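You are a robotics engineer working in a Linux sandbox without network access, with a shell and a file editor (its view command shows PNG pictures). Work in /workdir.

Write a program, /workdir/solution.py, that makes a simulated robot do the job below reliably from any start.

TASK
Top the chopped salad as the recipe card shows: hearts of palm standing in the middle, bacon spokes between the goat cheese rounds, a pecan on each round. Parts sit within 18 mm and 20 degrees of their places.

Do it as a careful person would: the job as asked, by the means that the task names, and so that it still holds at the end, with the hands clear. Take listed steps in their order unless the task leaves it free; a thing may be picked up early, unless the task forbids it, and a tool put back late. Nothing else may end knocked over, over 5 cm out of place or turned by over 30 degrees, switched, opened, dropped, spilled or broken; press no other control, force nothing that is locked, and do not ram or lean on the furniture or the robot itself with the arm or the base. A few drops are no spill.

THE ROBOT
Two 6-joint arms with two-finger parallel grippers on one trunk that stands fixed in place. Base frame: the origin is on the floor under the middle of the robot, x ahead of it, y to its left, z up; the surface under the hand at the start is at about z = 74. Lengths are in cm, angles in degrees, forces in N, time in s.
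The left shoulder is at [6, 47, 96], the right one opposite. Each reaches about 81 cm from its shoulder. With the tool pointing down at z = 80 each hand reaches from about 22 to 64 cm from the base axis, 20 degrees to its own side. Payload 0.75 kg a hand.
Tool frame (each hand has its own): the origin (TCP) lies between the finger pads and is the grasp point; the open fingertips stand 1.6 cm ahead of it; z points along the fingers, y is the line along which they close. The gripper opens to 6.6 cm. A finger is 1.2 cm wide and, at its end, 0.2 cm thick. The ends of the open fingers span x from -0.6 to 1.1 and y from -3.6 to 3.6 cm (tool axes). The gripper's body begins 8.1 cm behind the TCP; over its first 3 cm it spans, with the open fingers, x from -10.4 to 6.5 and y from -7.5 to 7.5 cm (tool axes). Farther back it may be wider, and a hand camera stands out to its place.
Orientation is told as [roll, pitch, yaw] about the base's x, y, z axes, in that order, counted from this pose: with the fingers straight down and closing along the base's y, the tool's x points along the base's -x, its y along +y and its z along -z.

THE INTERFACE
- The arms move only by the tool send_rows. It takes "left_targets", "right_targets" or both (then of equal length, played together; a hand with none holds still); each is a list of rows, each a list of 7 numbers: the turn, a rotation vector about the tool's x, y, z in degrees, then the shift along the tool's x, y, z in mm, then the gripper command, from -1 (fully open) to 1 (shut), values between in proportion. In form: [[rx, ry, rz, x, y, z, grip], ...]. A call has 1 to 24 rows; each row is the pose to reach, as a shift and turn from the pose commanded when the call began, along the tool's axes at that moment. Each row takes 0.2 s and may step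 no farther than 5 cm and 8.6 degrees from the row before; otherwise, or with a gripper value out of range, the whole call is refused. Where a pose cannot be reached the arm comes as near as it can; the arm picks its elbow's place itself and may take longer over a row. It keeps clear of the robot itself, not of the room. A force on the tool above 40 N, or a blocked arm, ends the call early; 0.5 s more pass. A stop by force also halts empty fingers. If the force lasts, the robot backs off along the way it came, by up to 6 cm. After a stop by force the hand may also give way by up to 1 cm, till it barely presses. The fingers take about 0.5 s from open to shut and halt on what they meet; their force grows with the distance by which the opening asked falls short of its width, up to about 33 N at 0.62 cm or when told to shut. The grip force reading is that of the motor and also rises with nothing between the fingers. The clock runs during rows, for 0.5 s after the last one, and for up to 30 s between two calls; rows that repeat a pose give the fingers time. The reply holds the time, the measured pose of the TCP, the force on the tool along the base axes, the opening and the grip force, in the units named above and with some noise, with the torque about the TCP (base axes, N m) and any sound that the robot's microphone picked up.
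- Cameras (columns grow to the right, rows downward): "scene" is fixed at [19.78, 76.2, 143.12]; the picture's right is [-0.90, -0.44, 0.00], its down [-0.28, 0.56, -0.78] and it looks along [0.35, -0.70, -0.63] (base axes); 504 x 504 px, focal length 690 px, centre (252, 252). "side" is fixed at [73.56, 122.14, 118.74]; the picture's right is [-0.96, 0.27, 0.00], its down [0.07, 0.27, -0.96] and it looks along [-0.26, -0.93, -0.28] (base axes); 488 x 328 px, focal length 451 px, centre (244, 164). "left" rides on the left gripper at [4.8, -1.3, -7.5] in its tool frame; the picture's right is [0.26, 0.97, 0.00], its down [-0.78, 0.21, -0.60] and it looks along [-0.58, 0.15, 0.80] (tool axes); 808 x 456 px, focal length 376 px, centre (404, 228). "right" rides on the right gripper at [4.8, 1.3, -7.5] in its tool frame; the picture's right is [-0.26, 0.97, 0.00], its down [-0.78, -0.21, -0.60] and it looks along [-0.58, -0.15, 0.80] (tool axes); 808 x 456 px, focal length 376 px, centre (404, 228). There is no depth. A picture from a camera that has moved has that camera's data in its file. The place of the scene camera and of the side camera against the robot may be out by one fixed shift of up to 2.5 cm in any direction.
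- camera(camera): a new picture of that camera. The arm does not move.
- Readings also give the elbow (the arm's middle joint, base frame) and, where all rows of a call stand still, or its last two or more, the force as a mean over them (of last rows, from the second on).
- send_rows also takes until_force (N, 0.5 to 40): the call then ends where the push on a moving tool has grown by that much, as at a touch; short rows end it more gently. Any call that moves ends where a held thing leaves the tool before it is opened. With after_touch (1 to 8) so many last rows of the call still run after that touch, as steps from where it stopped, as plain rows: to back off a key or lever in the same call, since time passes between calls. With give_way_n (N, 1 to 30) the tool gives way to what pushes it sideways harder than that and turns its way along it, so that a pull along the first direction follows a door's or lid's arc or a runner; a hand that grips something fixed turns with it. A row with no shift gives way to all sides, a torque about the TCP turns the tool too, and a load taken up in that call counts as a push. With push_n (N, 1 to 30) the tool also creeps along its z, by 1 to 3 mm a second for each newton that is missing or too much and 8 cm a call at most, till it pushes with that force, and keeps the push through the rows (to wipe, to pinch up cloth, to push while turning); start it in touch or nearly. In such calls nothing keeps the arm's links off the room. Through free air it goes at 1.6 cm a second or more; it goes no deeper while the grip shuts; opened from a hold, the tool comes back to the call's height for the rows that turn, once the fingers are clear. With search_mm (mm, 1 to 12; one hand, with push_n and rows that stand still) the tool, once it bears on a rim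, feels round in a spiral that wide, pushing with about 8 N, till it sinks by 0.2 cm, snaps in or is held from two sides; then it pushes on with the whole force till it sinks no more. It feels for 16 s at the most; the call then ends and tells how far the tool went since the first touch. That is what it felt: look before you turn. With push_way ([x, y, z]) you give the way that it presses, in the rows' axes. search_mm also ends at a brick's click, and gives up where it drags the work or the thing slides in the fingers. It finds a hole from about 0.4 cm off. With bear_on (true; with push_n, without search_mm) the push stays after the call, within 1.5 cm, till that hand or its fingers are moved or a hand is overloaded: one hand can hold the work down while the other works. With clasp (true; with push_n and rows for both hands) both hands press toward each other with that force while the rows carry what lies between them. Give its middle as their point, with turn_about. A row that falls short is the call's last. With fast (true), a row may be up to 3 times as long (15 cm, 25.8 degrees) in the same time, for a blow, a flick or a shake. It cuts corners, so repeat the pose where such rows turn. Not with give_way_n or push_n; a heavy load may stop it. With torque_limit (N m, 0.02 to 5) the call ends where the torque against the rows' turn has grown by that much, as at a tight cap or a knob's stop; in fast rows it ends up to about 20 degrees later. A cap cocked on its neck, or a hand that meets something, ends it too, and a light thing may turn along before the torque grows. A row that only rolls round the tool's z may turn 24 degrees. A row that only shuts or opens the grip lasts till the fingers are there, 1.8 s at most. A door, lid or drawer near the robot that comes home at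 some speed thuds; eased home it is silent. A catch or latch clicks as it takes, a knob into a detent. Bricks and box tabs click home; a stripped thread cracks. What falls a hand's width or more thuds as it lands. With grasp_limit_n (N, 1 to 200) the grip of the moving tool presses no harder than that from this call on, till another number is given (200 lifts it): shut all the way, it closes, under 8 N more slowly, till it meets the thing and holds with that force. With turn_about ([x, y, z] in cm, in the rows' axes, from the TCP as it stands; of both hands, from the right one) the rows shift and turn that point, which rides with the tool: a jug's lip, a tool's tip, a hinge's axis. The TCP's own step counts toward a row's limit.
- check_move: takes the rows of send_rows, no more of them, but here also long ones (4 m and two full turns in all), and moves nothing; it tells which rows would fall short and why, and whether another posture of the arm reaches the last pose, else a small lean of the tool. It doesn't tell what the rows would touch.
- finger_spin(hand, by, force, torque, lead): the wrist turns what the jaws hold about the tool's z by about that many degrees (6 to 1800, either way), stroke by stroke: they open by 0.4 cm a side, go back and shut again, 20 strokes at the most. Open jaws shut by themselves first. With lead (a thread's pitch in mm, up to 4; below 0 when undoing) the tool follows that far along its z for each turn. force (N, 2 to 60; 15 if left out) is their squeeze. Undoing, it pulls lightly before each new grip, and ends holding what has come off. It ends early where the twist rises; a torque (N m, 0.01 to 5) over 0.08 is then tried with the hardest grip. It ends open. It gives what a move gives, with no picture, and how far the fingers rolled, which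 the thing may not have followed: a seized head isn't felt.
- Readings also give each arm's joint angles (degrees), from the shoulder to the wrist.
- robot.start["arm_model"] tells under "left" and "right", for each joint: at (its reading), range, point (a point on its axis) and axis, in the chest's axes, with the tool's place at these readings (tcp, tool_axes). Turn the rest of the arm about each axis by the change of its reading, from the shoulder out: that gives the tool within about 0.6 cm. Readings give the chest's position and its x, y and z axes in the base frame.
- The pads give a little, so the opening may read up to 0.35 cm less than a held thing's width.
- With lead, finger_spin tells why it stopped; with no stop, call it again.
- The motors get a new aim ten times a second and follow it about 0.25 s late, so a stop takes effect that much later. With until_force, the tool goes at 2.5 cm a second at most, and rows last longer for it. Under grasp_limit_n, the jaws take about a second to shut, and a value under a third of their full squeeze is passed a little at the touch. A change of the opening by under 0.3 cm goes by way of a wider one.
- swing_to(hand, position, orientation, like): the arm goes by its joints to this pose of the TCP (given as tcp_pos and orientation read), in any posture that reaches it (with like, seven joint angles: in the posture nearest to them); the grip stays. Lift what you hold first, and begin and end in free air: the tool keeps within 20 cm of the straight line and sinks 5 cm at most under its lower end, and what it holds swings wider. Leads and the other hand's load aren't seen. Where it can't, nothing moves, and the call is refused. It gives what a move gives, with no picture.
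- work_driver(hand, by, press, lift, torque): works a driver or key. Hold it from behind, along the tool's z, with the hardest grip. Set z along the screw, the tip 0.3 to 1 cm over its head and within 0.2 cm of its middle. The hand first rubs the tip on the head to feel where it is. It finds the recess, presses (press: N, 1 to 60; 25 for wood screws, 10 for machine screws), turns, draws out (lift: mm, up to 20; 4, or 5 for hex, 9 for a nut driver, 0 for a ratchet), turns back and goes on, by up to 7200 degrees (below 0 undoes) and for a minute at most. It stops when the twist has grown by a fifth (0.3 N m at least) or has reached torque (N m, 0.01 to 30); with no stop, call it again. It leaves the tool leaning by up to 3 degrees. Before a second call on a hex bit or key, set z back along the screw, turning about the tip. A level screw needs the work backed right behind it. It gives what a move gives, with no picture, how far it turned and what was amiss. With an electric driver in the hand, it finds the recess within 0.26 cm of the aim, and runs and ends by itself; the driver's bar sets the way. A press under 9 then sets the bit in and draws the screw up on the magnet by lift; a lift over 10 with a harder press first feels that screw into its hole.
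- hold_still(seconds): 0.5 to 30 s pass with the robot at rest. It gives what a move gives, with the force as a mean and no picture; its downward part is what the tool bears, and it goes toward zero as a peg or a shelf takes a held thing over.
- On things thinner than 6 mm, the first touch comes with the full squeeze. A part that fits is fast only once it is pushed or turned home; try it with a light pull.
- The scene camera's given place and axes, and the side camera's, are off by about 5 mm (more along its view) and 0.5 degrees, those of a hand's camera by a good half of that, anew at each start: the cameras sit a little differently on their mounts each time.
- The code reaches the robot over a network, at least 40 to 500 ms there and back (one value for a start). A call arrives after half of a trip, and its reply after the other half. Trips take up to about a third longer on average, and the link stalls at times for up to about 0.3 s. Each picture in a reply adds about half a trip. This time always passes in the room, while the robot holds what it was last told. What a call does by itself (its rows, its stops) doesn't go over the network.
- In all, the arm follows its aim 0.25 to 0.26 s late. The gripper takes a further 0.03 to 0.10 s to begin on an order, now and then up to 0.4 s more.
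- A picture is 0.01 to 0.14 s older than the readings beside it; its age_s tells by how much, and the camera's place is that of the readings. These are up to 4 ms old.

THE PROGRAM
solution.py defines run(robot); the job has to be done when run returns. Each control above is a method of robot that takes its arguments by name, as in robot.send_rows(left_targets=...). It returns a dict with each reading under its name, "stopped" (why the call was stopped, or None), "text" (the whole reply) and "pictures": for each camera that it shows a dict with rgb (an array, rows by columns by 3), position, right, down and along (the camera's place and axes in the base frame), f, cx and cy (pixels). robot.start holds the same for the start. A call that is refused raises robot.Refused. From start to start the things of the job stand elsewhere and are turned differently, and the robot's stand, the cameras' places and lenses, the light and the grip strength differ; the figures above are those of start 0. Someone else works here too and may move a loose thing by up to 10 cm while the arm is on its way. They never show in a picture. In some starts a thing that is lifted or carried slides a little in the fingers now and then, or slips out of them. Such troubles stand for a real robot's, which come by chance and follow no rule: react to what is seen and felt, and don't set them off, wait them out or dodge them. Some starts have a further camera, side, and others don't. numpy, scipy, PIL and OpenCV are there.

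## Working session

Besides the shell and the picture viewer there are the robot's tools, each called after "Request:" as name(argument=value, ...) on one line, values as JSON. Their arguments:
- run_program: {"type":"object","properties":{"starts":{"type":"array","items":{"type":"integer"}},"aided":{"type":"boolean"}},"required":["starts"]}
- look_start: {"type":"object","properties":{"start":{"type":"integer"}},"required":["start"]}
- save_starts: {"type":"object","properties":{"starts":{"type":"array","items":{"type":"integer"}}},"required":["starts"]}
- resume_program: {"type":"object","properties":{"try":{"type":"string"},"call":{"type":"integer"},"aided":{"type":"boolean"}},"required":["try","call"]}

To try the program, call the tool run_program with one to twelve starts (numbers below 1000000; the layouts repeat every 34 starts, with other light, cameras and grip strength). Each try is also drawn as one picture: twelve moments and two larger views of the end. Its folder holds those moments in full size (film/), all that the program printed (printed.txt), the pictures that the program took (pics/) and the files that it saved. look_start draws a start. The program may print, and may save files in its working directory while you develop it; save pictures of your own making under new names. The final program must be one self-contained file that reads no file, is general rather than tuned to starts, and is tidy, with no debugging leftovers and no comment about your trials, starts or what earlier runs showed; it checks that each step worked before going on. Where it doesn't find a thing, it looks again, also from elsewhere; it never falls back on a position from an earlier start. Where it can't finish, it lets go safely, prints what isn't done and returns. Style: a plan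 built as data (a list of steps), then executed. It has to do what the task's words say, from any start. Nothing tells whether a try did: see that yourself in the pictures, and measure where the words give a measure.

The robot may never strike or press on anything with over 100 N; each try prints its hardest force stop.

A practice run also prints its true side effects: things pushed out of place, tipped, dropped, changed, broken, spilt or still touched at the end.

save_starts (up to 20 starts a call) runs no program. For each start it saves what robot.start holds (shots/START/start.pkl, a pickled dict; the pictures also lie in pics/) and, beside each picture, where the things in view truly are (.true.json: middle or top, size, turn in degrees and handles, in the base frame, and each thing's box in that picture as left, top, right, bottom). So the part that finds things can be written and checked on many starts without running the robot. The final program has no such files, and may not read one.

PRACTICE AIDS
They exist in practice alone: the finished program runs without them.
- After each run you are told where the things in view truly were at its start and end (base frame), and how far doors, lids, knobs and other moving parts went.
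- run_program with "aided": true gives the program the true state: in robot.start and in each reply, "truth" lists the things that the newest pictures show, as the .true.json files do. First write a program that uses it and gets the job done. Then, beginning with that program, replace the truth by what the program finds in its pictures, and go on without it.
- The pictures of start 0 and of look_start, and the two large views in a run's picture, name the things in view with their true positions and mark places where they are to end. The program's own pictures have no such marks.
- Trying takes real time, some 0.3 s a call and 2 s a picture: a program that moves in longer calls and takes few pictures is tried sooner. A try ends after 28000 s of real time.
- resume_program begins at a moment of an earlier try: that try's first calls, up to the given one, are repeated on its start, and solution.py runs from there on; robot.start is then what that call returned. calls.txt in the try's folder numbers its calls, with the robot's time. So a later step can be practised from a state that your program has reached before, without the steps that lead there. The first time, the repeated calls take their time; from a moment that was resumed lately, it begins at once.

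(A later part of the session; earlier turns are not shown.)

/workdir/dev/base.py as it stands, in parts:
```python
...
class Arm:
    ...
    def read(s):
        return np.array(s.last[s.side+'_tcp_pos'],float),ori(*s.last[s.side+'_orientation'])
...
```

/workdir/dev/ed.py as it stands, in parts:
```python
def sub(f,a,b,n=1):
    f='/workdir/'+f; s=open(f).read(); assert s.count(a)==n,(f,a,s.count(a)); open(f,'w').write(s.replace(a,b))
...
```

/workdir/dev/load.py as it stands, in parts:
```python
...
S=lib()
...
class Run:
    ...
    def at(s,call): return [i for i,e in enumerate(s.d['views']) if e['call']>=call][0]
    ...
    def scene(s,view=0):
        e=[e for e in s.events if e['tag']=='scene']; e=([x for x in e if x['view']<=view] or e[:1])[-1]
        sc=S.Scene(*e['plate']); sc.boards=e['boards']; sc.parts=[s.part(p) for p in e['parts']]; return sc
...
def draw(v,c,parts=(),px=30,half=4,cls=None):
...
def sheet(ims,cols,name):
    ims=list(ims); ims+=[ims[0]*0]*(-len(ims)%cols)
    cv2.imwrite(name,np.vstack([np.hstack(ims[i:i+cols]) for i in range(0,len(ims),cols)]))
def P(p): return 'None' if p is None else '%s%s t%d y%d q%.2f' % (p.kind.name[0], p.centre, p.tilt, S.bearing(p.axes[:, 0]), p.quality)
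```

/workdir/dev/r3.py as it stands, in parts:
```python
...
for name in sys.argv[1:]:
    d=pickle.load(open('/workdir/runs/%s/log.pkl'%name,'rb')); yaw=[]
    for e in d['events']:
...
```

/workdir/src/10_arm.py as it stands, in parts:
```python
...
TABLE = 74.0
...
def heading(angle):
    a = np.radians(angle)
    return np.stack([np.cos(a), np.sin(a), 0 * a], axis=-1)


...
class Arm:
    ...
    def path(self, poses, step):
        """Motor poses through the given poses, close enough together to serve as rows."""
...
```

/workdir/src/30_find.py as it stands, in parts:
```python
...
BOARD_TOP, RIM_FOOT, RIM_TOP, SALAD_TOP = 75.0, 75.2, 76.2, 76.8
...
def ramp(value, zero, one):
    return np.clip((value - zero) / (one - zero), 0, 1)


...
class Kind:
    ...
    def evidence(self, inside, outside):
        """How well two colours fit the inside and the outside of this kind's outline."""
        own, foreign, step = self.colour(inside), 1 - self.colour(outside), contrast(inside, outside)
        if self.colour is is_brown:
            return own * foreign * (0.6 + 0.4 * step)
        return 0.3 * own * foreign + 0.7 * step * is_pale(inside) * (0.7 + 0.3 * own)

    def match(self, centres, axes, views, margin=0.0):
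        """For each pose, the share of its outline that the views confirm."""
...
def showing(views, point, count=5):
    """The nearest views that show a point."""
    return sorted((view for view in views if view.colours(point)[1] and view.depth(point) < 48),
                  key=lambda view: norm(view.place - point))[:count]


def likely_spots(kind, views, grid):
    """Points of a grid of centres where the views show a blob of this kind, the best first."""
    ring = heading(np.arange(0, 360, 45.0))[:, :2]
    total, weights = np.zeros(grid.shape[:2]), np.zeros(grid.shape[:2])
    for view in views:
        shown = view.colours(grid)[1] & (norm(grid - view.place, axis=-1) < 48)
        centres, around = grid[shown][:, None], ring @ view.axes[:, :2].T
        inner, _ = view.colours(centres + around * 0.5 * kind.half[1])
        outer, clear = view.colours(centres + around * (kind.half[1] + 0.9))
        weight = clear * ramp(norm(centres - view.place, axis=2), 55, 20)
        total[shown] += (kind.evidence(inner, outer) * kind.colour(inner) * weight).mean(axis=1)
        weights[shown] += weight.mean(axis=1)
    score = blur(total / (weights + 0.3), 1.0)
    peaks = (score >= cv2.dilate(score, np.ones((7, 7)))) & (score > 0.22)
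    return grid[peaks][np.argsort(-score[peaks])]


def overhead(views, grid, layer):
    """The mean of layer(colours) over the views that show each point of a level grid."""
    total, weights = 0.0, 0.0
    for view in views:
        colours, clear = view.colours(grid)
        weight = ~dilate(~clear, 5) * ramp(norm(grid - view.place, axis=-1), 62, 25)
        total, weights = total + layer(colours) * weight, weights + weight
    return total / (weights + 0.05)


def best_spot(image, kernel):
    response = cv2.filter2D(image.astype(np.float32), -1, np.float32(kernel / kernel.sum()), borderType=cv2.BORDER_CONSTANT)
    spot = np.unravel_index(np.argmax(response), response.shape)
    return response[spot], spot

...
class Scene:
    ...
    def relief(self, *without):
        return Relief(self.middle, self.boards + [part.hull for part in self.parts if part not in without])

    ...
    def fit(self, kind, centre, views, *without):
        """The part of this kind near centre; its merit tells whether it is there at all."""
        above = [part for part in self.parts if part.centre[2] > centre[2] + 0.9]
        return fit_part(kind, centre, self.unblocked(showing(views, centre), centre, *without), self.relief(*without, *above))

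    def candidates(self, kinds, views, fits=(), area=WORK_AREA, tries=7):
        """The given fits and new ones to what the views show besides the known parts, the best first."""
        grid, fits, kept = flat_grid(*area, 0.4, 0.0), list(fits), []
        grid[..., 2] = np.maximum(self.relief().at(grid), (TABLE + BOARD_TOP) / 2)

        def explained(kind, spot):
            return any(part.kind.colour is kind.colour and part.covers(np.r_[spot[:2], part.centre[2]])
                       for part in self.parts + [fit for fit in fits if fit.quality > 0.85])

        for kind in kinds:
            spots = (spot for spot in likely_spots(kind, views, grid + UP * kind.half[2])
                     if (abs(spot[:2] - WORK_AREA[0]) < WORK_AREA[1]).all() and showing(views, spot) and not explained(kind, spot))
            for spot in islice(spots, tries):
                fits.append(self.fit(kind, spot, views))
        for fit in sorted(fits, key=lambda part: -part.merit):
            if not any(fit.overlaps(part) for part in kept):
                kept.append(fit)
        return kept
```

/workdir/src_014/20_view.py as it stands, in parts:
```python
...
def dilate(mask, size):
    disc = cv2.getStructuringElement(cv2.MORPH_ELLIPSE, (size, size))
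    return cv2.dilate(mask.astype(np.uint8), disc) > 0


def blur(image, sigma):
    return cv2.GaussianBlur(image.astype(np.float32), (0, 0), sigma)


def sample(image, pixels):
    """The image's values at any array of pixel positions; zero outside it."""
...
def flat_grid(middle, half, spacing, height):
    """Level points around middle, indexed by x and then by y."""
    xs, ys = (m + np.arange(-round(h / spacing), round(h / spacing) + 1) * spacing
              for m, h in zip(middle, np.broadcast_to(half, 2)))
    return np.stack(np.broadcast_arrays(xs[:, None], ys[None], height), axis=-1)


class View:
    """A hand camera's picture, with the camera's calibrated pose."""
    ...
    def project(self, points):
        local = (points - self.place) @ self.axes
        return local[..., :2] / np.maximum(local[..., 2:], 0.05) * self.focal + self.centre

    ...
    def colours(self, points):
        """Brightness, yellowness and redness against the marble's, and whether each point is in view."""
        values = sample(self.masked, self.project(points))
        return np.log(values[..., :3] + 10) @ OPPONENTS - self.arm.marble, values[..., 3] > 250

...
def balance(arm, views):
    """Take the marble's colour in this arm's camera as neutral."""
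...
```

```bash
cd /workdir; cat src/40_plan.py; cat build.sh
```

```text
# ---------------------------------------------------------------- planning picks and places

PLINTH, PLINTH_TOP = 19.0, 85.0                     # the robot's stand ends at this x and z
CARD_FOOT, CARD_SLOPE = 70.0, 0.4                   # the recipe card leans back from beyond this x
HAND_OVER = np.array([33.0, 0.0, 0.0])              # both hands reach here with ease
HOP = 2.5                                           # the cost of setting a part down on its way
HOVER = np.array([2.0, 0.0, -6.5])                  # from this near a part, in tool axes, the camera has the last look at it
FLIP = turn([0, 180, 0])

# Points on a finger (y counts outward from its pad) and on the gripper's body, from the fingertips.
FINGER_POINTS = np.array([[x, y, -back] for back in (0, 0.6, 1.3, 2.2, 3.4, 5, 7)
                          for x in (-0.55 - 0.16 * back, 0.5 + 0.3 * back) for y in (0, 0.2 + 0.36 * back)])
BODY_POINTS = np.array([[-2.3 + 8.5 * x, 7.5 * y, -9.2] for x, y in product(np.linspace(-1, 1, 8), repeat=2) if 1 in (abs(x), abs(y))]
                       + [[-11.5, 0, -13], [-10.5, 2.5, -16], [-10.5, -2.5, -16]])


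@dataclass
class Holds:
    """Ways to hold a part: the fingertips' place and the tool's axes in its frame, and its width there."""
    tips: np.ndarray
    axes: np.ndarray
    widths: np.ndarray

    def __getitem__(self, index):
        return Holds(self.tips[[index]], self.axes[[index]], self.widths[[index]])


@dataclass
class Poses:
    """For each hold, the best pose of the hand, its opening and what it costs."""
    costs: np.ndarray
    tips: np.ndarray
    axes: np.ndarray
    openings: np.ndarray


def holds_of(kind):
    yaws = {BACON: (0, 180), PECAN: (0, 90)}.get(kind, (0,))
    pitches = np.arange(-90, 90, 7.5) if kind is PALM else np.arange(-45, 46, 7.5)
    yaw, pitch = np.array(list(product(yaws, pitches))).T
    axes = tool_axes(yaw, pitch)
    if kind is PALM:
        tips = 0.7 * axes[:, :, 2]
    else:       # the fingertips' lower corner lies under the part's middle, just clear of the floor
        tips = axes[:, :, 2] * [0.55, 0.55, 0] - UP * (kind.half[2] - 0.15 - 0.5 * abs(np.sin(np.radians(pitch))))[:, None]
    return Holds(tips, axes, np.where(yaw == 90, kind.size[0], kind.size[1]))


def symmetries(kind):
    if kind.round:
        spins = turn(UP * np.arange(0, 360, 15.0)[:, None])
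        return np.concatenate([spins, spins @ FLIP]) if kind is PALM else spins
    return turn(UP * np.array([[0], [180]] if kind is PECAN else [[0]]))


def liberties(kind, picking):
    """Turns (roll, pitch, yaw) by which the hand may miss a hold, the gaps beside the part, and their costs."""
    def steps(size, count):
        return size * np.arange(-count, count + 1)

    if picking:     # the closing fingers turn a long part into line with them
        turns = np.array(list(product(steps(8, 2), [0], steps(11, {BACON: 4, PECAN: 2}.get(kind, 0)))))
        costs = ((turns / [9, 1, 18 if kind is BACON else 13]) ** 2).sum(axis=1)
    else:           # a part that is let go of aslant settles on its base
        turns = np.array(list(product(steps(7, 5), steps(7, 3), steps(5, 0 if kind.round else 1))))
        turns = turns[norm(turns / [36 if kind is BACON else 26, 26, 26], axis=1) < 1]
        costs = ((turns / ([10, 10, 1] if kind is PALM else [15, 15, 7])) ** 2).sum(axis=1)
    return np.tile(turns, (2, 1)), np.repeat([0.9, 0.45], len(turns)), np.r_[costs, costs + 1.2]


def hand_poses(arm, part, holds, relief, picking):
    """The best hand pose for each hold, to pick a part up or to let go of it where it is to lie."""
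    kind, count = part.kind, len(holds.widths)
    turns, gaps, costs = liberties(kind, picking)
    level = turn(UP * (bearing(holds.axes[:, :, 1]) - 90)[:, None])
    misses = turn(turns @ level.transpose(0, 2, 1))
    alike = part.axes @ symmetries(kind)
    frames = (alike[None, :, None] @ misses[:, None]).reshape(count, -1, 3, 3)
    axes = frames @ holds.axes[:, None]
    tips = part.centre + apply(frames, holds.tips[:, None])
    askew = np.radians(abs(turns[:, 2])) * picking
    openings = np.tile(holds.widths[:, None] / np.cos(askew) + 1.6 * np.tan(askew) + 2 * gaps, len(alike))
    endwise = holds.widths[:, None] > kind.size[1] + 0.5        # held by its ends, a part does not come into line
    costs = np.tile(costs + endwise * (0.6 + 20 * askew), len(alike)) + 3 * np.maximum(openings - FULL_OPENING, 0)

    lean, slack = angle_between(axes[..., 2], -UP), np.full(axes.shape[:2], -1.0)
    slack[lean < 56] = arm.slack(tips[lean < 56], axes[lean < 56])
    costs = costs + 0.5 * (lean / 40) ** 2 + 0.7 * ramp(slack, 2.5, 0) + ramp(slack, 1, 0) + 0.02 * unlikeness(axes, arm.aimed[1])
    for tip, failed in arm.setbacks:
        costs += 1.5 * np.exp(-(norm(tips - tip, axis=2) / 4) ** 2 - unlikeness(axes, failed) / 0.15)
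    costs = np.where(slack > 0, costs, np.inf)
    rows, short = np.arange(count)[:, None], np.argsort(costs, axis=1)[:, :150]
    costs, tips, axes, frames, openings = (values[rows, short] for values in (costs, tips, axes, frames, openings.clip(0, FULL_OPENING)))

    finger = FINGER_POINTS + openings[..., None, None] * [0, 0.5, 0]
    closed = FINGER_POINTS[:4] + np.broadcast_to(holds.widths[:, None], costs.shape)[..., None, None] * [0, 0.5, 0]
    body = np.broadcast_to(BODY_POINTS, (*costs.shape, *BODY_POINTS.shape))
    points = np.concatenate([finger, finger * [1, -1, 1], closed, closed * [1, -1, 1], body], axis=2)
    points = tips[..., None, :] + points @ axes.swapaxes(2, 3)
    rise, safe_rise = (np.maximum((ground.at(points) + 0.12 - points[..., 2]).max(axis=2), 0) for ground in relief)
    if picking:
        limit, daring = 0.55 * kind.half[2] + 0.2, 2.5
    else:
        limit, daring, hull = 1.3, 1.0, part.centre + kind.hull[::2] @ frames.swapaxes(2, 3)
        rise = np.maximum(rise, (relief[0].at(hull) + 0.1 - hull[..., 2]).max(axis=2))
    toward_card = (points[..., 0] - CARD_SLOPE * (points[..., 2] - TABLE)).max(axis=2) - CARD_FOOT
    fits = (rise < daring * limit) & (toward_card < max(part.centre[0] + 3.5 - CARD_FOOT, 2.5))
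    for swept in [points, points + apply(axes, HOVER)[..., None, :]][:1 + picking]:
        fits &= (swept[..., 0] > PLINTH - 6 * (swept[..., 2] > PLINTH_TOP)).all(axis=2)
    costs = np.where(fits, costs + 2.5 * (rise / limit) ** 2 + np.clip(safe_rise - rise, 0, 1.5) + 0.2 * np.maximum(toward_card, 0), np.inf)
    best = rows[:, 0], np.argmin(costs, axis=1)
    return Poses(costs[best], tips[best] + UP * np.minimum(rise[best], limit)[:, None], axes[best], openings[best])


def clearances(scene, *without):
    """The relief with the least margin that the hand needs, and with a comfortable one."""
    relief = scene.relief(*without)
    return relief.widened(0.2), relief.widened(0.8)


def resting_spots(scene, part):
    """Free level places for setting a part down: near the hand-over point and near to each arm."""
    relief, grid = scene.relief(part), flat_grid((42, 0), (17, 38), 1.0, 0.0).reshape(-1, 3)
    around = relief.at(grid[:, None] + np.concatenate([heading(np.arange(0, 360, 20.0)) * r for r in (0, 1.5, 3, 4.6)]))
    free, spots = np.ptp(around, axis=1) < 0.05, []
    free &= around[:, 0] < BOARD_TOP + 0.05
    for wish in HAND_OVER + [[0, 0, 0], [0, 9, 0], [0, -9, 0], [7, 26, 0], [7, -26, 0]]:
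        if free.any():
            nearest = np.argmin(np.where(free, norm(grid - wish, axis=1), np.inf))
            spots.append(grid[nearest] + UP * around[nearest, 0])
            free &= norm(grid - grid[nearest], axis=1) > 5
    return spots


def stances(kind, lying_too):
    """The ways in which a part can be set down."""
    if not kind.round:
        return [turn(UP * yaw) for yaw in range(0, 360 if kind is BACON else 180, 30)]
    return [np.eye(3)] + [turn(UP * yaw) @ turn([90, 0, 0]) for yaw in range(0, 180, 45) if lying_too and kind is PALM]


@dataclass
class Carry:
    """One pick and place."""
    cost: float
    arm: Arm
    part: Part
    hold: Holds
    goal: Part
    grasp: tuple = None     # the hand's pose at the pick, once that is settled


def plan_carry(arms, scene, parts, goal):
    """The first carry of the cheapest way to bring one of the parts to the goal, or None."""
    kind, holds = goal.kind, holds_of(goal.kind)
    reliefs = {part: clearances(scene, part) for part in parts}

    def costs(part, relief, picking):
        return np.array([hand_poses(arm, part, holds, relief, picking).costs for arm in arms])

    def carry(part, target, table, extra):
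        arm, hold = np.unravel_index(np.argmin(table), table.shape)
        return Carry(table.min() + extra + 0.01 * norm(part.centre - target.centre), arms[arm], part, holds[hold], target)

    picks = {part: costs(part, reliefs[part], True) for part in parts}
    places = {part: costs(goal, reliefs[part], False) for part in parts}
    options = [carry(part, goal, picks[part] + places[part], 0) for part in parts]
    if min(option.cost for option in options) > HOP + 0.5:
        part = min(parts, key=lambda part: picks[part].min() + min(places[part].min(), 9))
        for spot, axes in product(resting_spots(scene, part), stances(kind, part.tilt > 45)):
            rest = Part(kind, spot + UP * kind.depth(axes), axes)
            onward = (costs(rest, reliefs[part], True) + places[part]).min()
            if rest.tilt > 45:
                onward = min(onward, 3 * HOP + 0.1 * norm((spot - HAND_OVER)[:2]))
            promising = picks[part].min() + onward + HOP < min(option.cost for option in options)
            if promising and (norm(rest.centre - part.centre) > 1 or norm(rest.axes - part.axes) > 0.3):
                options.append(carry(part, rest, picks[part] + costs(rest, reliefs[part], False), onward + HOP))
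    best = min(options, key=lambda option: option.cost)
    return best if np.isfinite(best.cost) else None
#!/bin/bash
cd /workdir
python3 - "$@" <<'P'
import glob,sys
s='\n\n'.join(open(f).read().strip('\n')+'\n' for f in sorted(glob.glob('src/*.py')))
if 'dev' in sys.argv: s+=open('dev/trace.py').read()
open('solution.py','w').write(s); compile(s,'solution.py','exec'); print(len(s.splitlines()),'lines')
P
```

```bash
cd /workdir; cat > /tmp/o1.py <<'E'
import sys; sys.path.insert(0,'dev')
from load import *
r=Run('019_start39')
print(r.arms['left'].marble, r.arms['right'].marble)
ims=[cv2.resize(r[i].rgb[:,:,::-1],(606,342)) for i in (0,1,4,5,6,8)]
sheet(ims,2,'/tmp/a.png')
E
OMP_NUM_THREADS=1 python3 /tmp/o1.py
```

```text
[5.41 0.15 0.06] [5.2  0.17 0.1 ]
```

View /tmp/a.png

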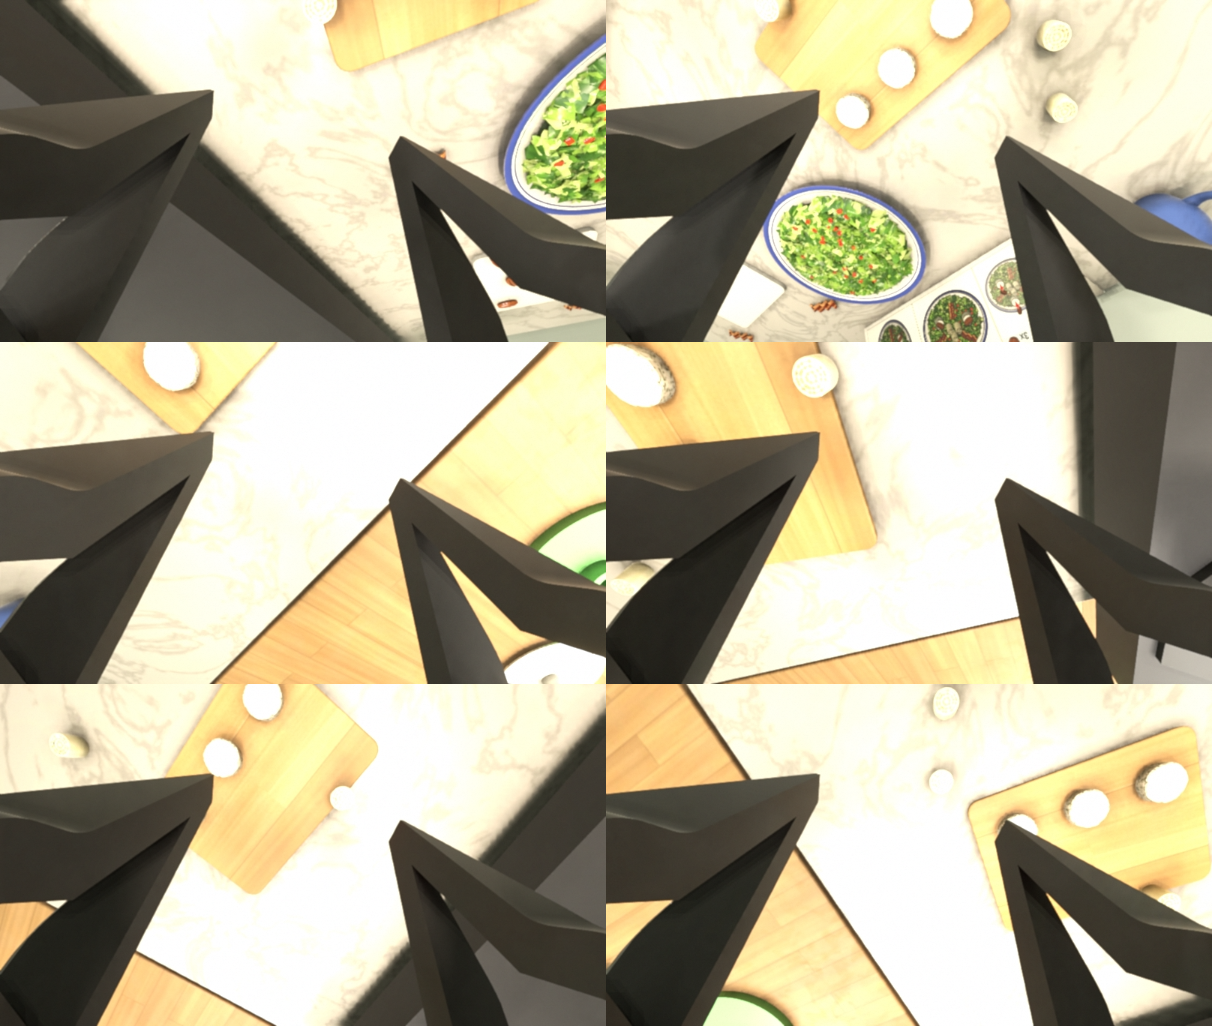

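```bash
cd /workdir; ls runs | tr '\n' ' '; ls dev; cat > /tmp/o2.py <<'E'
import sys; sys.path.insert(0,'dev')
from load import *
r=Run('019_start39')
c=np.array([35.4,21.36,76.3])
vs=S.showing(r.survey,c,8)
sheet([draw(v,c) for v in vs]+[draw(v,c,cls=S.is_cream) for v in vs],len(vs),'/tmp/a.png')
for v in vs: print(v.index, v.arm.side, v.colours(c+S.UP*1.2)[0], S.sample(v.masked,v.project(c+S.UP*1.2)))
sc=r.scene(); sc.parts=[]
print(P(sc.fit(S.PALM,c,r.survey)))
E
OMP_NUM_THREADS=1 python3 /tmp/o2.py
```

```text
002_start1 004_start0 005_start0 006_start25 007_start24 008_start14 008_start3 008_start30 008_start8 009_start12 009_start14 009_start18 009_start3 009_start36 009_start4 009_start7 009_start8 010_start0 010_start19 011_start0 012_start19 013_start0 013_start12 013_start3 013_start5 013_start7 013_start8 014_start1 014_start12 014_start5 014_start56 014_start65 014_start8 015_start56 016_start56 017_start56 018_start1 018_start5 018_start56 018_start65 019_start37 019_start39 019_start40 019_start44 019_start49 019_start52 019_start55 019_start57 a1.py
a2.py
a3.py
a4.py
a5.py
a6.py
a7.py
a8.py
b1.py
b2.py
b3.py
b4.py
b5.py
b6.py
b7.py
b8.py
ba.py
ba2.py
base.py
big.py
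c1.png
c2.png
calls.py
card.png
card.py
card2.py
card3.py
collect.py
crops.py
e1.py
e2.py
e3.png
e3.py
e4.py
e5.py
e6.py
ed.py
ex.py
exp1.py
exp2.py
f1.py
f2.py
fing.py
fm_left.png
fm_right.png
h1.png
h1.py
k1.py
kin0.py
load.py
m1.png
m2.png
m2.py
mont.py
mount.py
o1.txt
o2.txt
o30.txt
p1.py
p1a.txt
p1b.txt
p2.py
pnp.py
r1.py
r2.py
r3.py
score.py
solution_010.py
solution_014.py
surv.py
sv.py
t1.py
t2.py
t3.py
t4.py
tab.py
top.py
tr.py
trace.py
v1.py
v2.py
5 left [ 0.17 -0.15 -0.06] [255. 254. 254. 255.]
0 left [ 0.17 -0.14 -0.06] [255. 254. 253. 255.]
6 left [ 0.17 -0.14 -0.06] [255. 255. 253. 255.]
9 left [ 0.17 -0.15 -0.06] [255. 254. 255. 255.]
1 left [ 0.16 -0.13 -0.06] [254. 255. 250. 255.]
7 left [ 0.17 -0.14 -0.06] [254. 255. 254. 255.]
10 right [ 0.26  0.   -0.06] [246. 236. 198. 255.]
h[35.46 21.28 76.4 ] t0 y-34 q0.45
```

View /tmp/a.png

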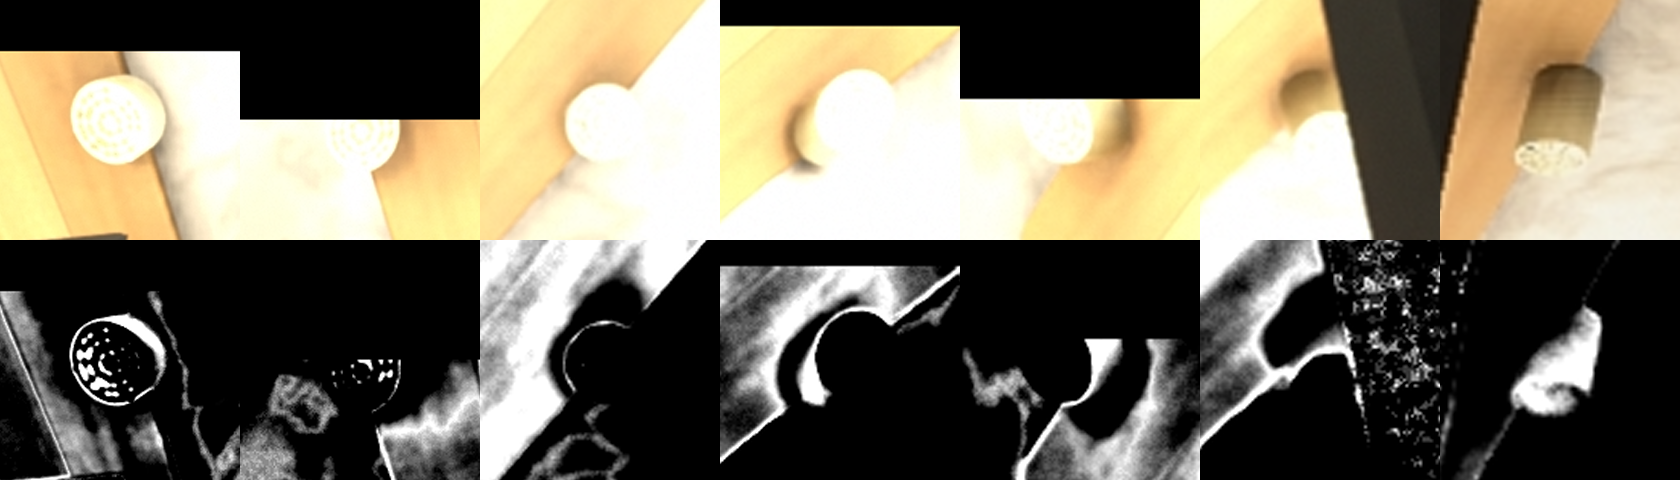

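```bash
cd /workdir; ls shots | tr '\n' ' '; cat > /tmp/o3.py <<'E'
import sys; sys.path.insert(0,'dev')
from load import *
seen=set()
for n in sorted(os.listdir('runs'),reverse=True):
    st=n.split('start')[1]
    if st in seen or not os.path.exists('runs/%s/log.pkl'%n): continue
    try: r=Run(n)
    except Exception as e: print(n,'x',repr(e)[:50]); continue
    if r.n<20 or 'errors' not in r.d: continue
    seen.add(st); out=[]
    for a in r.arms.values():
        table=S.flat_grid((46,0),(24,54),1.0,S.TABLE)
        v=np.concatenate([S.sample(w.masked,w.project(table)).reshape(-1,4) for w in r.survey if w.arm is a]); v=v[v[:,3]>250,:3]
        out.append('%s med%s clipR %.2f clipAll %.2f'%(a.marble,np.median(v,0).astype(int),(v.max(1)>250).mean(),(v.min(1)>250).mean()))
    print(n,bool(r[0].truth),*out)
E
OMP_NUM_THREADS=1 python3 /tmp/o3.py
```

```text
0 1 10 11 12 13 14 15 16 17 18 19 2 20 21 22 23 24 25 26 27 28 29 3 30 31 32 33 34 35 36 37 38 39 4 5 6 7 8 9 019_start57 True [5.27 0.13 0.09] med[205 179 150] clipR 0.00 clipAll 0.00 [5.22 0.14 0.08] med[193 178 154] clipR 0.02 clipAll 0.01
019_start55 True [5.37 0.07 0.  ] med[207 201 184] clipR 0.06 clipAll 0.02 [5.24 0.13 0.1 ] med[207 188 161] clipR 0.19 clipAll 0.01
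019_start52 True [5.36 0.15 0.12] med[250 218 185] clipR 0.49 clipAll 0.01 [5.25 0.11 0.09] med[197 179 157] clipR 0.04 clipAll 0.01
019_start49 True [5.39 0.16 0.06] med[241 223 186] clipR 0.35 clipAll 0.02 [5.27 0.13 0.07] med[203 188 162] clipR 0.07 clipAll 0.00
019_start44 True [5.29 0.08 0.09] med[205 182 165] clipR 0.01 clipAll 0.00 [5.23 0.08 0.08] med[191 176 159] clipR 0.07 clipAll 0.00
019_start40 True [5.31 0.12 0.07] med[214 192 166] clipR 0.08 clipAll 0.00 [5.2  0.12 0.07] med[185 173 150] clipR 0.08 clipAll 0.00
019_start39 True [5.41 0.15 0.06] med[255 254 224] clipR 0.78 clipAll 0.28 [5.2  0.17 0.1 ] med[185 167 139] clipR 0.01 clipAll 0.00
019_start37 True [5.38 0.1  0.08] med[229 204 179] clipR 0.12 clipAll 0.01 [5.23 0.12 0.08] med[201 186 163] clipR 0.15 clipAll 0.00
018_start65 True [5.37 0.13 0.11] med[244 214 184] clipR 0.38 clipAll 0.00 [5.22 0.11 0.06] med[187 175 154] clipR 0.00 clipAll 0.00
018_start56 True [5.38 0.13 0.09] med[228 204 177] clipR 0.09 clipAll 0.00 [5.25 0.13 0.11] med[203 179 154] clipR 0.05 clipAll 0.00
018_start5 True [5.19 0.11 0.08] med[184 165 145] clipR 0.00 clipAll 0.00 [5.23 0.13 0.08] med[191 175 150] clipR 0.03 clipAll 0.00
018_start1 True [5.29 0.12 0.08] med[211 189 164] clipR 0.12 clipAll 0.00 [5.18 0.14 0.11] med[187 168 142] clipR 0.05 clipAll 0.00
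014_start8 True [5.38 0.12 0.09] med[255 254 230] clipR 0.80 clipAll 0.32 [5.02 0.16 0.12] med[159 139 115] clipR 0.00 clipAll 0.00
014_start12 True [5.41 0.1  0.04] med[241 225 198] clipR 0.36 clipAll 0.09 [5.23 0.12 0.06] med[193 181 159] clipR 0.10 clipAll 0.01
013_start7 True [5.32 0.09 0.03] med[205 192 173] clipR 0.02 clipAll 0.00 [5.27 0.08 0.03] med[189 184 168] clipR 0.02 clipAll 0.00
013_start3 True [5.18 0.13 0.06] med[182 164 137] clipR 0.00 clipAll 0.00 [5.23 0.16 0.08] med[202 187 157] clipR 0.16 clipAll 0.00
013_start0 True [5.24 0.1  0.08] med[194 172 153] clipR 0.00 clipAll 0.00 [5.21 0.07 0.04] med[182 175 161] clipR 0.04 clipAll 0.02
010_start19 True [5.39 0.09 0.08] med[238 215 192] clipR 0.33 clipAll 0.04 [5.17 0.1  0.07] med[178 164 147] clipR 0.00 clipAll 0.00
009_start36 x KeyError('views')
```

```bash
cd /workdir; cat > dev/g1.py <<'E'
# blob search and fits for pale parts under simulated overexposure
import sys; sys.path.insert(0,'dev')
from load import *
RUNS='019_start57 019_start55 019_start52 019_start49 019_start44 019_start40 019_start39 019_start37 018_start65 018_start56 018_start5 018_start1 014_start8 014_start12 013_start7 013_start3 013_start0 010_start19'.split()
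def brighten(r,level,idx=range(20)):
    a=r.arms['left']; table=S.flat_grid((46,0),(24,54),1.0,S.TABLE)
    v=np.concatenate([S.sample(w.masked,w.project(table)).reshape(-1,4) for w in r.survey if w.arm is a]); v=v[v[:,3]>250,:3]
    gain=max(level/np.median(v[:,2]),1) if level else 1
    for i in idx:
        w=r[i]
        if w.arm is a and gain>1:
            e=r.d['views'][i]; a.reply={**a.reply,**e['read']}
            n=S.View(a,{**e['pic'],'rgb':np.clip(w.rgb*gain,0,255).astype(np.uint8)}); n.truth,n.call,n.index=w.truth,w.call,i; r.cache[i]=n
    r.survey=[r[i] for i in range(20)]; a.marble=np.array([5.2,0.11,0.07],np.float32)[:len(a.marble)] if len(a.marble)==3 else np.array([5.2,.11,.07,0],np.float32); S.balance(a,r.survey)
def truths(r,letter):
    T={}
    for v in r.survey:
        for t in v.truth or []:
            if t['name'][0]==letter and t['size'][0]<7: T[tuple(np.round(t['centre'],0))]=np.array(t['centre'])
    return list(T.values())
if __name__=='__main__':
  for n in RUNS[int(sys.argv[1])::2]:
    line=n[4:].ljust(8)
    for level in (0,230,255):
        r=Run(n); brighten(r,level); sc=r.scene(); sc.parts=[]
        grid=S.flat_grid(*S.WORK_AREA,0.4,0.0); grid[...,2]=np.maximum(sc.relief().at(grid),74.5)
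        for kind,letter in((S.PALM,'h'),(S.CHEESE,'g')):
            G=truths(r,'g') if letter=='h' else truths(r,'h')
            sp=[s for s in S.likely_spots(kind,r.survey,grid+S.UP*kind.half[2]) if S.showing(r.survey,s) and all(np.linalg.norm((s-g)[:2])>2.2 for g in G)]
            ranks=[next((i for i,s in enumerate(sp) if np.linalg.norm((s-t)[:2])<1.9),-1) for t in truths(r,letter)]
            line+=' %s%-12s/%-2d'%(letter,','.join(map(str,sorted(ranks))),len(sp))
        line+=' |'
    print(line,flush=True)
E
export OMP_NUM_THREADS=1; (python3 dev/g1.py 0 > /tmp/g0.txt 2>&1 & python3 dev/g1.py 1 > /tmp/g1.txt 2>&1; wait); cat /tmp/g0.txt /tmp/g1.txt
```

```text
start57  h0,1,2       /15 g0,1,8       /102 | h-1,4,15     /42 g0,1,7       /116 | h-1,3,12     /37 g-1,0,1      /108 |
start52  h0,1,2       /8  g0,1,2       /105 | h0,3,11      /46 g0,1,2       /112 | h-1,0,4      /25 g0,1,2       /105 |
start44  h0,1,2       /7  g0,1,2       /87 | h0,4,7       /20 g0,1,2       /99 | h-1,2,16     /18 g0,1,2       /100 |
start39  h-1,0,15     /24 g0,1,2       /106 | h-1,0,15     /20 g0,1,2       /108 | h-1,-1,4     /18 g0,1,2       /106 |
start65  h0,1,6       /11 g0,1,2       /98 | h0,5,28      /42 g0,1,2       /105 | h-1,1,14     /34 g0,1,2       /97 |
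start5   h0,1,2       /4  g0,1,2       /109 | h-1,0,1      /27 g0,1,2       /113 | h-1,1,12     /17 g0,1,2       /110 |
start8   h0,1,2       /21 g0,1,2       /116 | h0,1,2       /21 g0,1,2       /116 | h-1,2,5      /22 g0,1,2       /104 |
start7   h0,1,2       /6  g0,1,2       /115 | h-1,0,15     /17 g0,1,2       /115 | h-1,5,17     /20 g0,1,2       /111 |
start0   h0,1,2       /12 g0,1,2       /99 | h0,2,5       /29 g0,1,2       /106 | h0,5,13      /27 g0,1,2       /99 |
start55  h0,1,2       /12 g0,1,14      /98 | h0,2,4       /12 g0,1,55      /97 | h-1,0,13     /17 g-1,0,1      /96 |
start49  h0,1,2       /10 g0,1,3       /109 | h2,11,15     /19 g0,1,24      /109 | h-1,10,23    /24 g-1,0,2      /96 |
start40  h0,1,2       /4  g0,1,2       /109 | h0,1,4       /13 g0,1,2       /110 | h0,9,10      /23 g0,1,2       /103 |
start37  h0,1,2       /11 g0,1,2       /104 | h0,1,9       /26 g0,1,4       /99 | h4,5,25      /27 g0,1,11      /95 |
start56  h0,1,2       /3  g0,1,4       /88 | h2,9,19      /24 g0,1,4       /93 | h2,3,19      /22 g0,1,13      /88 |
start1   h0,1,2       /5  g0,1,2       /104 | h-1,0,1      /9  g0,1,2       /108 | h-1,1,3      /12 g0,1,2       /103 |
start12  h0,1,2       /15 g0,1,2       /95 | h0,1,2       /22 g0,1,2       /98 | h0,1,4       /31 g0,1,3       /95 |
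start3   h0,1,2       /16 g0,1,2       /99 | h0,3,20      /23 g0,1,16      /104 | h-1,5,9      /27 g0,1,52      /96 |
start19  h0,1,2       /13 g0,1,2       /104 | h-1,0,10     /12 g0,1,5       /106 | h-1,-1,5     /18 g0,1,35      /105 |
```

```bash
cd /workdir; cp -r src src_019; cat > dev/g2.py <<'E'
# two-stage search: many peaks, ranked by a quick outline match
import sys; sys.path.insert(0,'dev')
from g1 import *
from numpy.linalg import norm
def peaks(kind,views,grid,mode):
    ring=S.heading(np.arange(0,360,45.0))[:,:2]
    total,weights=np.zeros(grid.shape[:2]),np.zeros(grid.shape[:2])
    for view in views:
        shown=view.colours(grid)[1]&(norm(grid-view.place,axis=-1)<48)
        centres,around=grid[shown][:,None],ring@view.axes[:,:2].T
        inner,_=view.colours(centres+around*0.5*kind.half[1]); outer,clear=view.colours(centres+around*(kind.half[1]+0.9))
        weight=clear*S.ramp(norm(centres-view.place,axis=2),55,20)
        e=kind.evidence(inner,outer)
        if mode==1: e=np.sqrt(e*np.roll(e,4,axis=1))
        if mode==2: e=np.sqrt(e*np.roll(e,4,axis=1))*(0.5+0.5*kind.colour(inner))
        total[shown]+=(e*weight).mean(axis=1); weights[shown]+=weight.mean(axis=1)
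    score=S.blur(total/(weights+0.3),1.0)
    p=(score>=cv2.dilate(score,np.ones((7,7))))&(score>0.1)
    return grid[p][np.argsort(-score[p])]
def quick(kind,spot,views):
    vs=S.showing(views,spot)
    offs=(S.flat_grid((0,0),0.8,0.4,0.0).reshape(-1,1,3)+S.UP*np.array([[-0.2],[0.6]])).reshape(-1,3)
    return kind.match(spot+offs,np.tile(np.eye(3),(len(offs),1,1)),vs,0.3).max()
if __name__=='__main__':
  for n in RUNS[int(sys.argv[1])::2]:
    line=n[9:].ljust(3)
    for level in (0,230,255):
        r=Run(n); brighten(r,level); sc=r.scene(); sc.parts=[]
        grid=S.flat_grid(*S.WORK_AREA,0.4,0.0); grid[...,2]=np.maximum(sc.relief().at(grid),74.5)
        for kind,letter in((S.PALM,'h'),(S.CHEESE,'g')):
            G=truths(r,'g') if letter=='h' else truths(r,'h'); T=truths(r,letter)
            sp=[s for s in peaks(kind,r.survey,grid+S.UP*kind.half[2],int(sys.argv[2])) if S.showing(r.survey,s) and all(norm((s-g)[:2])>2.4 for g in G)][:150]
            r0=[next((i for i,s in enumerate(sp) if norm((s-t)[:2])<1.9),999) for t in T]
            q=np.array([quick(kind,s,r.survey) for s in sp]); sp=[sp[i] for i in np.argsort(-q)]
            r1=[next((i for i,s in enumerate(sp) if norm((s-t)[:2])<1.9),999) for t in T]
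            line+=' %s %3d>%-3d'%(letter,max(r0),max(r1))
        line+=' |'
    print(line,flush=True)
E
export OMP_NUM_THREADS=1; for m in 0 2; do (python3 dev/g2.py 0 $m > /tmp/g0.txt 2>&1 & python3 dev/g2.py 1 $m > /tmp/g1.txt 2>&1; wait); cat /tmp/g0.txt /tmp/g1.txt; echo; done
```

```text
57  h   2>2   g   7>2   | h 999>999 g   8>2   | h   8>8   g 999>999 |
52  h   2>2   g   2>2   | h 999>999 g   2>2   | h 999>999 g   2>2   |
44  h   2>2   g   2>2   | h 999>999 g   2>2   | h 999>999 g   2>2   |
39  h   6>6   g   2>2   | h 999>999 g   2>2   | h 999>999 g   2>2   |
65  h   5>2   g   2>2   | h  35>6   g   2>2   | h 999>999 g   2>2   |
5   h   2>2   g   2>2   | h   5>3   g   2>2   | h 999>999 g   2>2   |
8   h   2>2   g   2>2   | h   2>2   g   2>2   | h 999>999 g   2>2   |
7   h   2>2   g   2>2   | h   5>3   g   2>2   | h   5>3   g   2>2   |
0   h   2>2   g   2>2   | h   7>4   g   2>2   | h  15>5   g   2>2   |
55  h   2>2   g  18>2   | h   4>3   g  57>4   | h 999>999 g  66>17  |
49  h   2>2   g   3>2   | h   8>3   g  18>2   | h  12>8   g 999>999 |
40  h   2>2   g   2>2   | h   2>3   g   2>2   | h   6>9   g   2>2   |
37  h   2>3   g   2>2   | h   4>5   g   3>2   | h   4>5   g   4>2   |
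56  h   2>2   g   6>2   | h   8>2   g   7>2   | h  14>3   g  18>2   |
1   h   2>2   g   2>2   | h   3>2   g   2>2   | h   4>2   g   2>2   |
12  h   2>3   g   2>2   | h   2>4   g   2>2   | h   2>6   g   4>2   |
3   h   2>3   g   2>2   | h   3>5   g   5>2   | h 999>999 g  25>7   |
19  h   2>2   g   2>2   | h  15>11  g   3>2   | h 999>999 g  13>4   |

57  h   2>2   g   6>2   | h  13>3   g   6>2   | h 999>999 g 999>999 |
52  h   2>2   g   2>2   | h   4>3   g   2>2   | h 999>999 g   2>2   |
44  h   2>2   g   2>2   | h   3>3   g   2>2   | h 999>999 g   2>2   |
39  h 999>999 g   2>2   | h 999>999 g   2>2   | h 999>999 g   2>2   |
65  h   5>2   g   2>2   | h  63>6   g   2>2   | h 999>999 g   2>2   |
5   h   2>2   g   2>2   | h  13>3   g   2>2   | h 999>999 g   2>2   |
8   h   2>2   g   2>2   | h   2>2   g   2>2   | h 999>999 g   2>2   |
7   h   2>2   g   2>2   | h   9>3   g   2>2   | h  15>3   g   2>2   |
0   h   2>2   g   2>2   | h  11>4   g   2>2   | h  24>5   g   2>2   |
55  h   2>2   g   5>2   | h   3>2   g  31>2   | h 999>999 g 999>999 |
49  h   2>2   g   2>2   | h  10>4   g  11>2   | h  20>14  g 999>999 |
40  h   2>2   g   2>2   | h   4>3   g   2>2   | h   8>8   g   2>2   |
37  h   2>3   g   2>2   | h   5>5   g  11>2   | h 999>999 g  31>2   |
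56  h   2>2   g   2>2   | h  17>3   g   3>2   | h  25>11  g   8>2   |
1   h   2>2   g   2>2   | h   3>2   g   2>2   | h   5>3   g  10>2   |
12  h   2>3   g   2>2   | h 999>999 g   6>2   | h 999>999 g  25>2   |
3   h   2>3   g   2>2   | h 999>999 g  38>4   | h 999>999 g 105>11  |
19  h   2>2   g   2>2   | h  30>8   g  24>2   | h 999>999 g 999>999 |
```

```bash
cd /workdir; cat > dev/g3.py <<'E'
import sys; sys.path.insert(0,'dev')
from g1 import *
from numpy.linalg import norm
def mean_map(views,grid,where,layer):
    total,weights=np.zeros(grid.shape[:2]),np.zeros(grid.shape[:2])
    for view in views:
        weight=S.ramp(norm(grid-view.place,axis=-1),48,15)*view.colours(grid)[1]*where
        shown=weight>0
        if shown.any(): total[shown]+=layer(view,grid[shown])*weight[shown]
        weights+=weight
    return total/(weights+0.15)
def peaks(kind,views,grid,mode):
    ring=S.heading(np.arange(0,360,45.0))[:,:2]
    def blob(view,c):
        around=ring@view.axes[:,:2].T
        inner,_=view.colours(c[:,None]+around*0.5*kind.half[1]); outer,clear=view.colours(c[:,None]+around*(kind.half[1]+0.9))
        return (kind.evidence(inner,outer)*clear).mean(axis=1)
    t=time.time(); score=S.blur(mean_map(views,grid,1,blob),1.0); t1=time.time(); where=score>0.18
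    score=S.blur(mean_map(views,grid,where,lambda view,c:kind.match(c,np.tile(np.eye(3),(len(c),1,1)),[view],0.3)),0.6)
    p=(score>=cv2.dilate(score,np.ones((7,7))))&(score>0.2)
    return grid[p][np.argsort(-score[p])],where.mean(),t1-t,time.time()-t1
if __name__=='__main__':
  for n in RUNS[int(sys.argv[1])::2]:
    line=n[9:].ljust(3)
    for level in (0,230,255):
        r=Run(n); brighten(r,level); sc=r.scene(); sc.parts=[]
        grid=S.flat_grid(*S.WORK_AREA,0.4,0.0); grid[...,2]=np.maximum(sc.relief().at(grid),74.3)
        for kind,letter in((S.PALM,'h'),(S.CHEESE,'g')):
            G=truths(r,'g') if letter=='h' else truths(r,'h'); T=truths(r,letter)
            sp,*info=peaks(kind,r.survey,grid+S.UP*kind.half[2],0)
            sp=[s for s in sp if S.showing(r.survey,s) and all(norm((s-g)[:2])>2.4 for g in G)]
            r0=[next((i for i,s in enumerate(sp) if norm((s-t)[:2])<1.9),999) for t in T]
            line+=' %s %3d'%(letter,max(r0))
        line+=' |'
    print(line,np.array(info),flush=True)
E
export OMP_NUM_THREADS=1; time (python3 dev/g3.py 0 $m > /tmp/g0.txt 2>&1 & python3 dev/g3.py 1 $m > /tmp/g1.txt 2>&1; wait); cat /tmp/g0.txt /tmp/g1.txt
```

```text
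57  h   2 g   2 | h   3 g   2 | h   5 g   2 | [0.24 0.39 1.04]
52  h   2 g   2 | h   2 g   2 | h   2 g   2 | [0.25 0.4  1.12]
44  h   2 g   2 | h   2 g   2 | h   2 g   2 | [0.25 0.39 1.1 ]
39  h   2 g   2 | h   2 g   2 | h   5 g   2 | [0.25 0.37 1.04]
65  h   2 g   2 | h   7 g   2 | h  11 g   2 | [0.24 0.34 0.92]
5   h   2 g   2 | h   2 g   2 | h   2 g   2 | [0.26 0.35 1.07]
8   h   2 g   2 | h   2 g   2 | h   2 g   2 | [0.23 0.44 0.92]
7   h   2 g   2 | h   3 g   2 | h   4 g   2 | [0.23 0.38 1.06]
0   h   2 g   2 | h   3 g   2 | h   4 g   2 | [0.23 0.39 0.99]
55  h   2 g   2 | h   2 g   2 | h   3 g  10 | [0.23 0.4  1.1 ]
49  h   2 g   2 | h   2 g   2 | h   3 g   2 | [0.28 0.4  1.25]
40  h   2 g   2 | h   2 g   2 | h   3 g   2 | [0.3  0.39 1.37]
37  h   2 g   2 | h   3 g   2 | h   4 g   2 | [0.24 0.34 0.96]
56  h   2 g   2 | h   2 g   2 | h   2 g   2 | [0.21 0.34 0.92]
1   h   2 g   2 | h   2 g   2 | h   2 g   2 | [0.25 0.35 0.94]
12  h   3 g   2 | h   3 g   2 | h   4 g   2 | [0.25 0.36 1.03]
3   h   2 g   2 | h   3 g   2 | h   8 g   2 | [0.23 0.37 1.05]
19  h   2 g   2 | h   4 g   2 | h 999 g   2 | [0.24 0.41 1.08]
real	1m37.780s
user	3m10.407s
sys	0m1.675s
```

```bash
cd /workdir; cat dev/ed.py; PYTHONPATH=dev python3 - <<'E'
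from ed import *
s=open(F).read()
a=s.index('def likely_spots('); b=s.index('def overhead(')
new='''def likely_spots(kind, views, grid):
    """Points of a grid of centres where the views show a blob of this kind, the best first.

    The pale round parts differ so little from the marble that their blobs are ranked by outline.
    """
    def blob(view, centres):
        around = heading(np.arange(0, 360, 45.0))[:, :2] @ view.axes[:, :2].T
        inner, _ = view.colours(centres[:, None] + around * 0.5 * kind.half[1])
        outer, clear = view.colours(centres[:, None] + around * (kind.half[1] + 0.9))
        return (kind.evidence(inner, outer) * clear).sum(axis=1) / (clear.sum(axis=1) + 0.5)

    def outline(view, centres):
        return kind.match(centres, np.tile(np.eye(3), (len(centres), 1, 1)), [view], 0.3)

    def mean(measure, where):
        total, weights = np.zeros((2, *grid.shape[:2]))
        for view in views:
            weight = ramp(norm(grid - view.place, axis=-1), 48, 15) * view.colours(grid)[1] * where
            if weight.any():
                total[weight > 0] += measure(view, grid[weight > 0]) * weight[weight > 0]
            weights += weight
        return total / (weights + 0.15)

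    score = blur(mean(blob, True), 1.0)
    if kind.round:
        score = blur(mean(outline, score > 0.16), 0.6)
    peaks = (score >= cv2.dilate(score, np.ones((7, 7)))) & (score > 0.2)
    return grid[peaks][np.argsort(-score[peaks])]


'''
open(F,'w').write(s[:a]+new+s[b:])
sub(F,"np.maximum(self.relief().at(grid), (TABLE + BOARD_TOP) / 2)","np.maximum(self.relief().at(grid), TABLE + 0.3)")
E
cat > dev/g4.py <<'E'
# whole candidate search under simulated overexposure: true qualities, best false ones
import sys; sys.path.insert(0,'dev')
from g1 import *
from numpy.linalg import norm
L={S.PALM:'h',S.CHEESE:'g',S.BACON:'b',S.PECAN:'c'}
groups=((S.PALM,S.CHEESE),(S.BACON,S.PECAN))[:int(sys.argv[3])]
for n in RUNS[int(sys.argv[1])::2]:
    line=n[9:].ljust(3)
    for level in eval(sys.argv[2]):
        r=Run(n); brighten(r,level); sc=r.scene(); sc.parts=[]
        for g in groups:
            t=time.time(); C=sc.candidates(g,r.survey)
            for k in g:
                T=truths(r,L[k]); mine=[c for c in C if c.kind is k]
                tq=sorted(max([c.quality for c in mine if norm((c.centre-t)[:2])<1.9],default=0) for t in T)
                fq=max([c.quality for c in mine if all(norm((c.centre-t)[:2])>=1.9 for t in T)],default=0)
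                line+=' %s %s /%2d'%(L[k],' '.join('%2d'%min(99,100*q) for q in tq[:2]),100*fq)
            sc.parts+=[c for c in C if c.clear]
        line+=' |'
    print(line,flush=True)
E
export OMP_NUM_THREADS=1; time (python3 dev/g4.py 0 "(0,230)" 2 > /tmp/g0.txt 2>&1 & python3 dev/g4.py 1 "(0,230)" 2 > /tmp/g1.txt 2>&1; wait); cat /tmp/g0.txt /tmp/g1.txt
```

```text
def sub(f,a,b,n=1):
    f='/workdir/'+f; s=open(f).read(); assert s.count(a)==n,(f,a,s.count(a)); open(f,'w').write(s.replace(a,b))
def between(f,a,b,new):
    f='/workdir/'+f; s=open(f).read(); i=s.index(a); j=s.index(b,i); open(f,'w').write(s[:i]+new+s[j:])
A,V,F,PL,J='src/10_arm.py','src/20_view.py','src/30_find.py','src/40_plan.py','src/50_job.py'
57  h 67 69 /44 g 50 85 /27 b 96 97 / 0 c 97 99 /30 | h 48 53 /43 g 49 85 /34 b 96 97 / 0 c 97 99 /25 |
52  h 70 71 /39 g 84 85 /42 b 67 95 / 0 c 97 98 /23 | h 49 61 /45 g 85 85 /38 b 67 95 / 0 c 97 98 /38 |
44  h 66 72 / 0 g 83 85 /29 b 88 91 / 0 c 96 97 /40 | h 50 55 /31 g 83 86 /30 b 88 91 / 0 c 96 97 /33 |
39  h 43 47 /34 g 83 83 /26 b 89 90 / 0 c 96 99 /33 | h 42 45 /31 g 83 84 /26 b 88 90 / 0 c 96 99 /33 |
65  h 55 74 /45 g 79 86 /33 b 79 92 / 0 c 98 99 /31 | h  0 47 /45 g 80 86 /33 b 79 92 / 0 c 98 99 /32 |
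5   h 66 68 /23 g 81 82 /31 b 89 91 / 0 c 99 99 /34 | h 45 55 /34 g 82 83 /31 b 88 89 / 0 c 99 99 /33 |
8   h 54 58 /42 g 76 85 /25 b 92 95 / 0 c 96 98 /30 | h 54 58 /42 g 76 85 /25 b 92 95 / 0 c 96 98 /30 |
7   h 50 61 / 0 g 80 85 /33 b 91 96 / 0 c 85 98 /26 | h 38 45 /28 g 77 85 /33 b 88 96 / 0 c 85 98 /31 |
0   h 71 73 /44 g 80 82 /37 b 91 94 / 0 c 93 98 /65 | h 42 56 /45 g 82 84 /37 b 91 94 / 0 c 93 98 /65 |
55  h 65 68 /41 g 45 83 /41 b 94 94 / 0 c 99 99 /31 | h 49 54 /40 g 39 83 /24 b 93 94 /34 c 99 99 /32 |
49  h 57 64 /40 g 48 81 /28 b 94 95 / 0 c 85 93 /35 | h 49 49 /41 g 49 78 /36 b 94 95 / 0 c 85 93 /33 |
40  h 67 69 / 0 g 83 85 /36 b 95 96 / 0 c 94 98 /42 | h 58 59 /31 g 85 86 /36 b 95 96 / 0 c 94 98 /42 |
37  h 59 66 /38 g 55 83 /28 b 94 94 / 0 c 97 99 /42 | h 46 49 /39 g 48 84 /31 b 94 94 / 0 c 97 99 /36 |
56  h 70 72 /25 g 50 86 /36 b 88 93 / 0 c 98 98 /32 | h 45 46 /40 g 51 87 /27 b 88 93 / 0 c 98 98 /35 |
1   h 65 70 /27 g 54 85 /28 b 88 93 / 0 c 98 99 /31 | h 53 55 /32 g 51 85 /27 b 81 93 / 0 c 98 99 /28 |
12  h 44 52 /41 g 60 86 /34 b 90 95 / 0 c 92 96 /39 | h 41 45 /44 g 57 85 /38 b 90 95 / 0 c 92 96 /38 |
3   h 57 57 /37 g 55 84 /30 b 92 95 / 0 c 97 97 /41 | h 36 43 /38 g 43 84 /28 b 92 95 / 0 c 97 97 /38 |
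19  h 58 60 /39 g 46 75 /45 b 88 95 / 0 c 98 99 /38 | h 40 47 /40 g 40 73 /44 b 88 95 /22 c 98 99 /30 |
real	7m9.010s
user	13m31.737s
sys	0m2.948s
```

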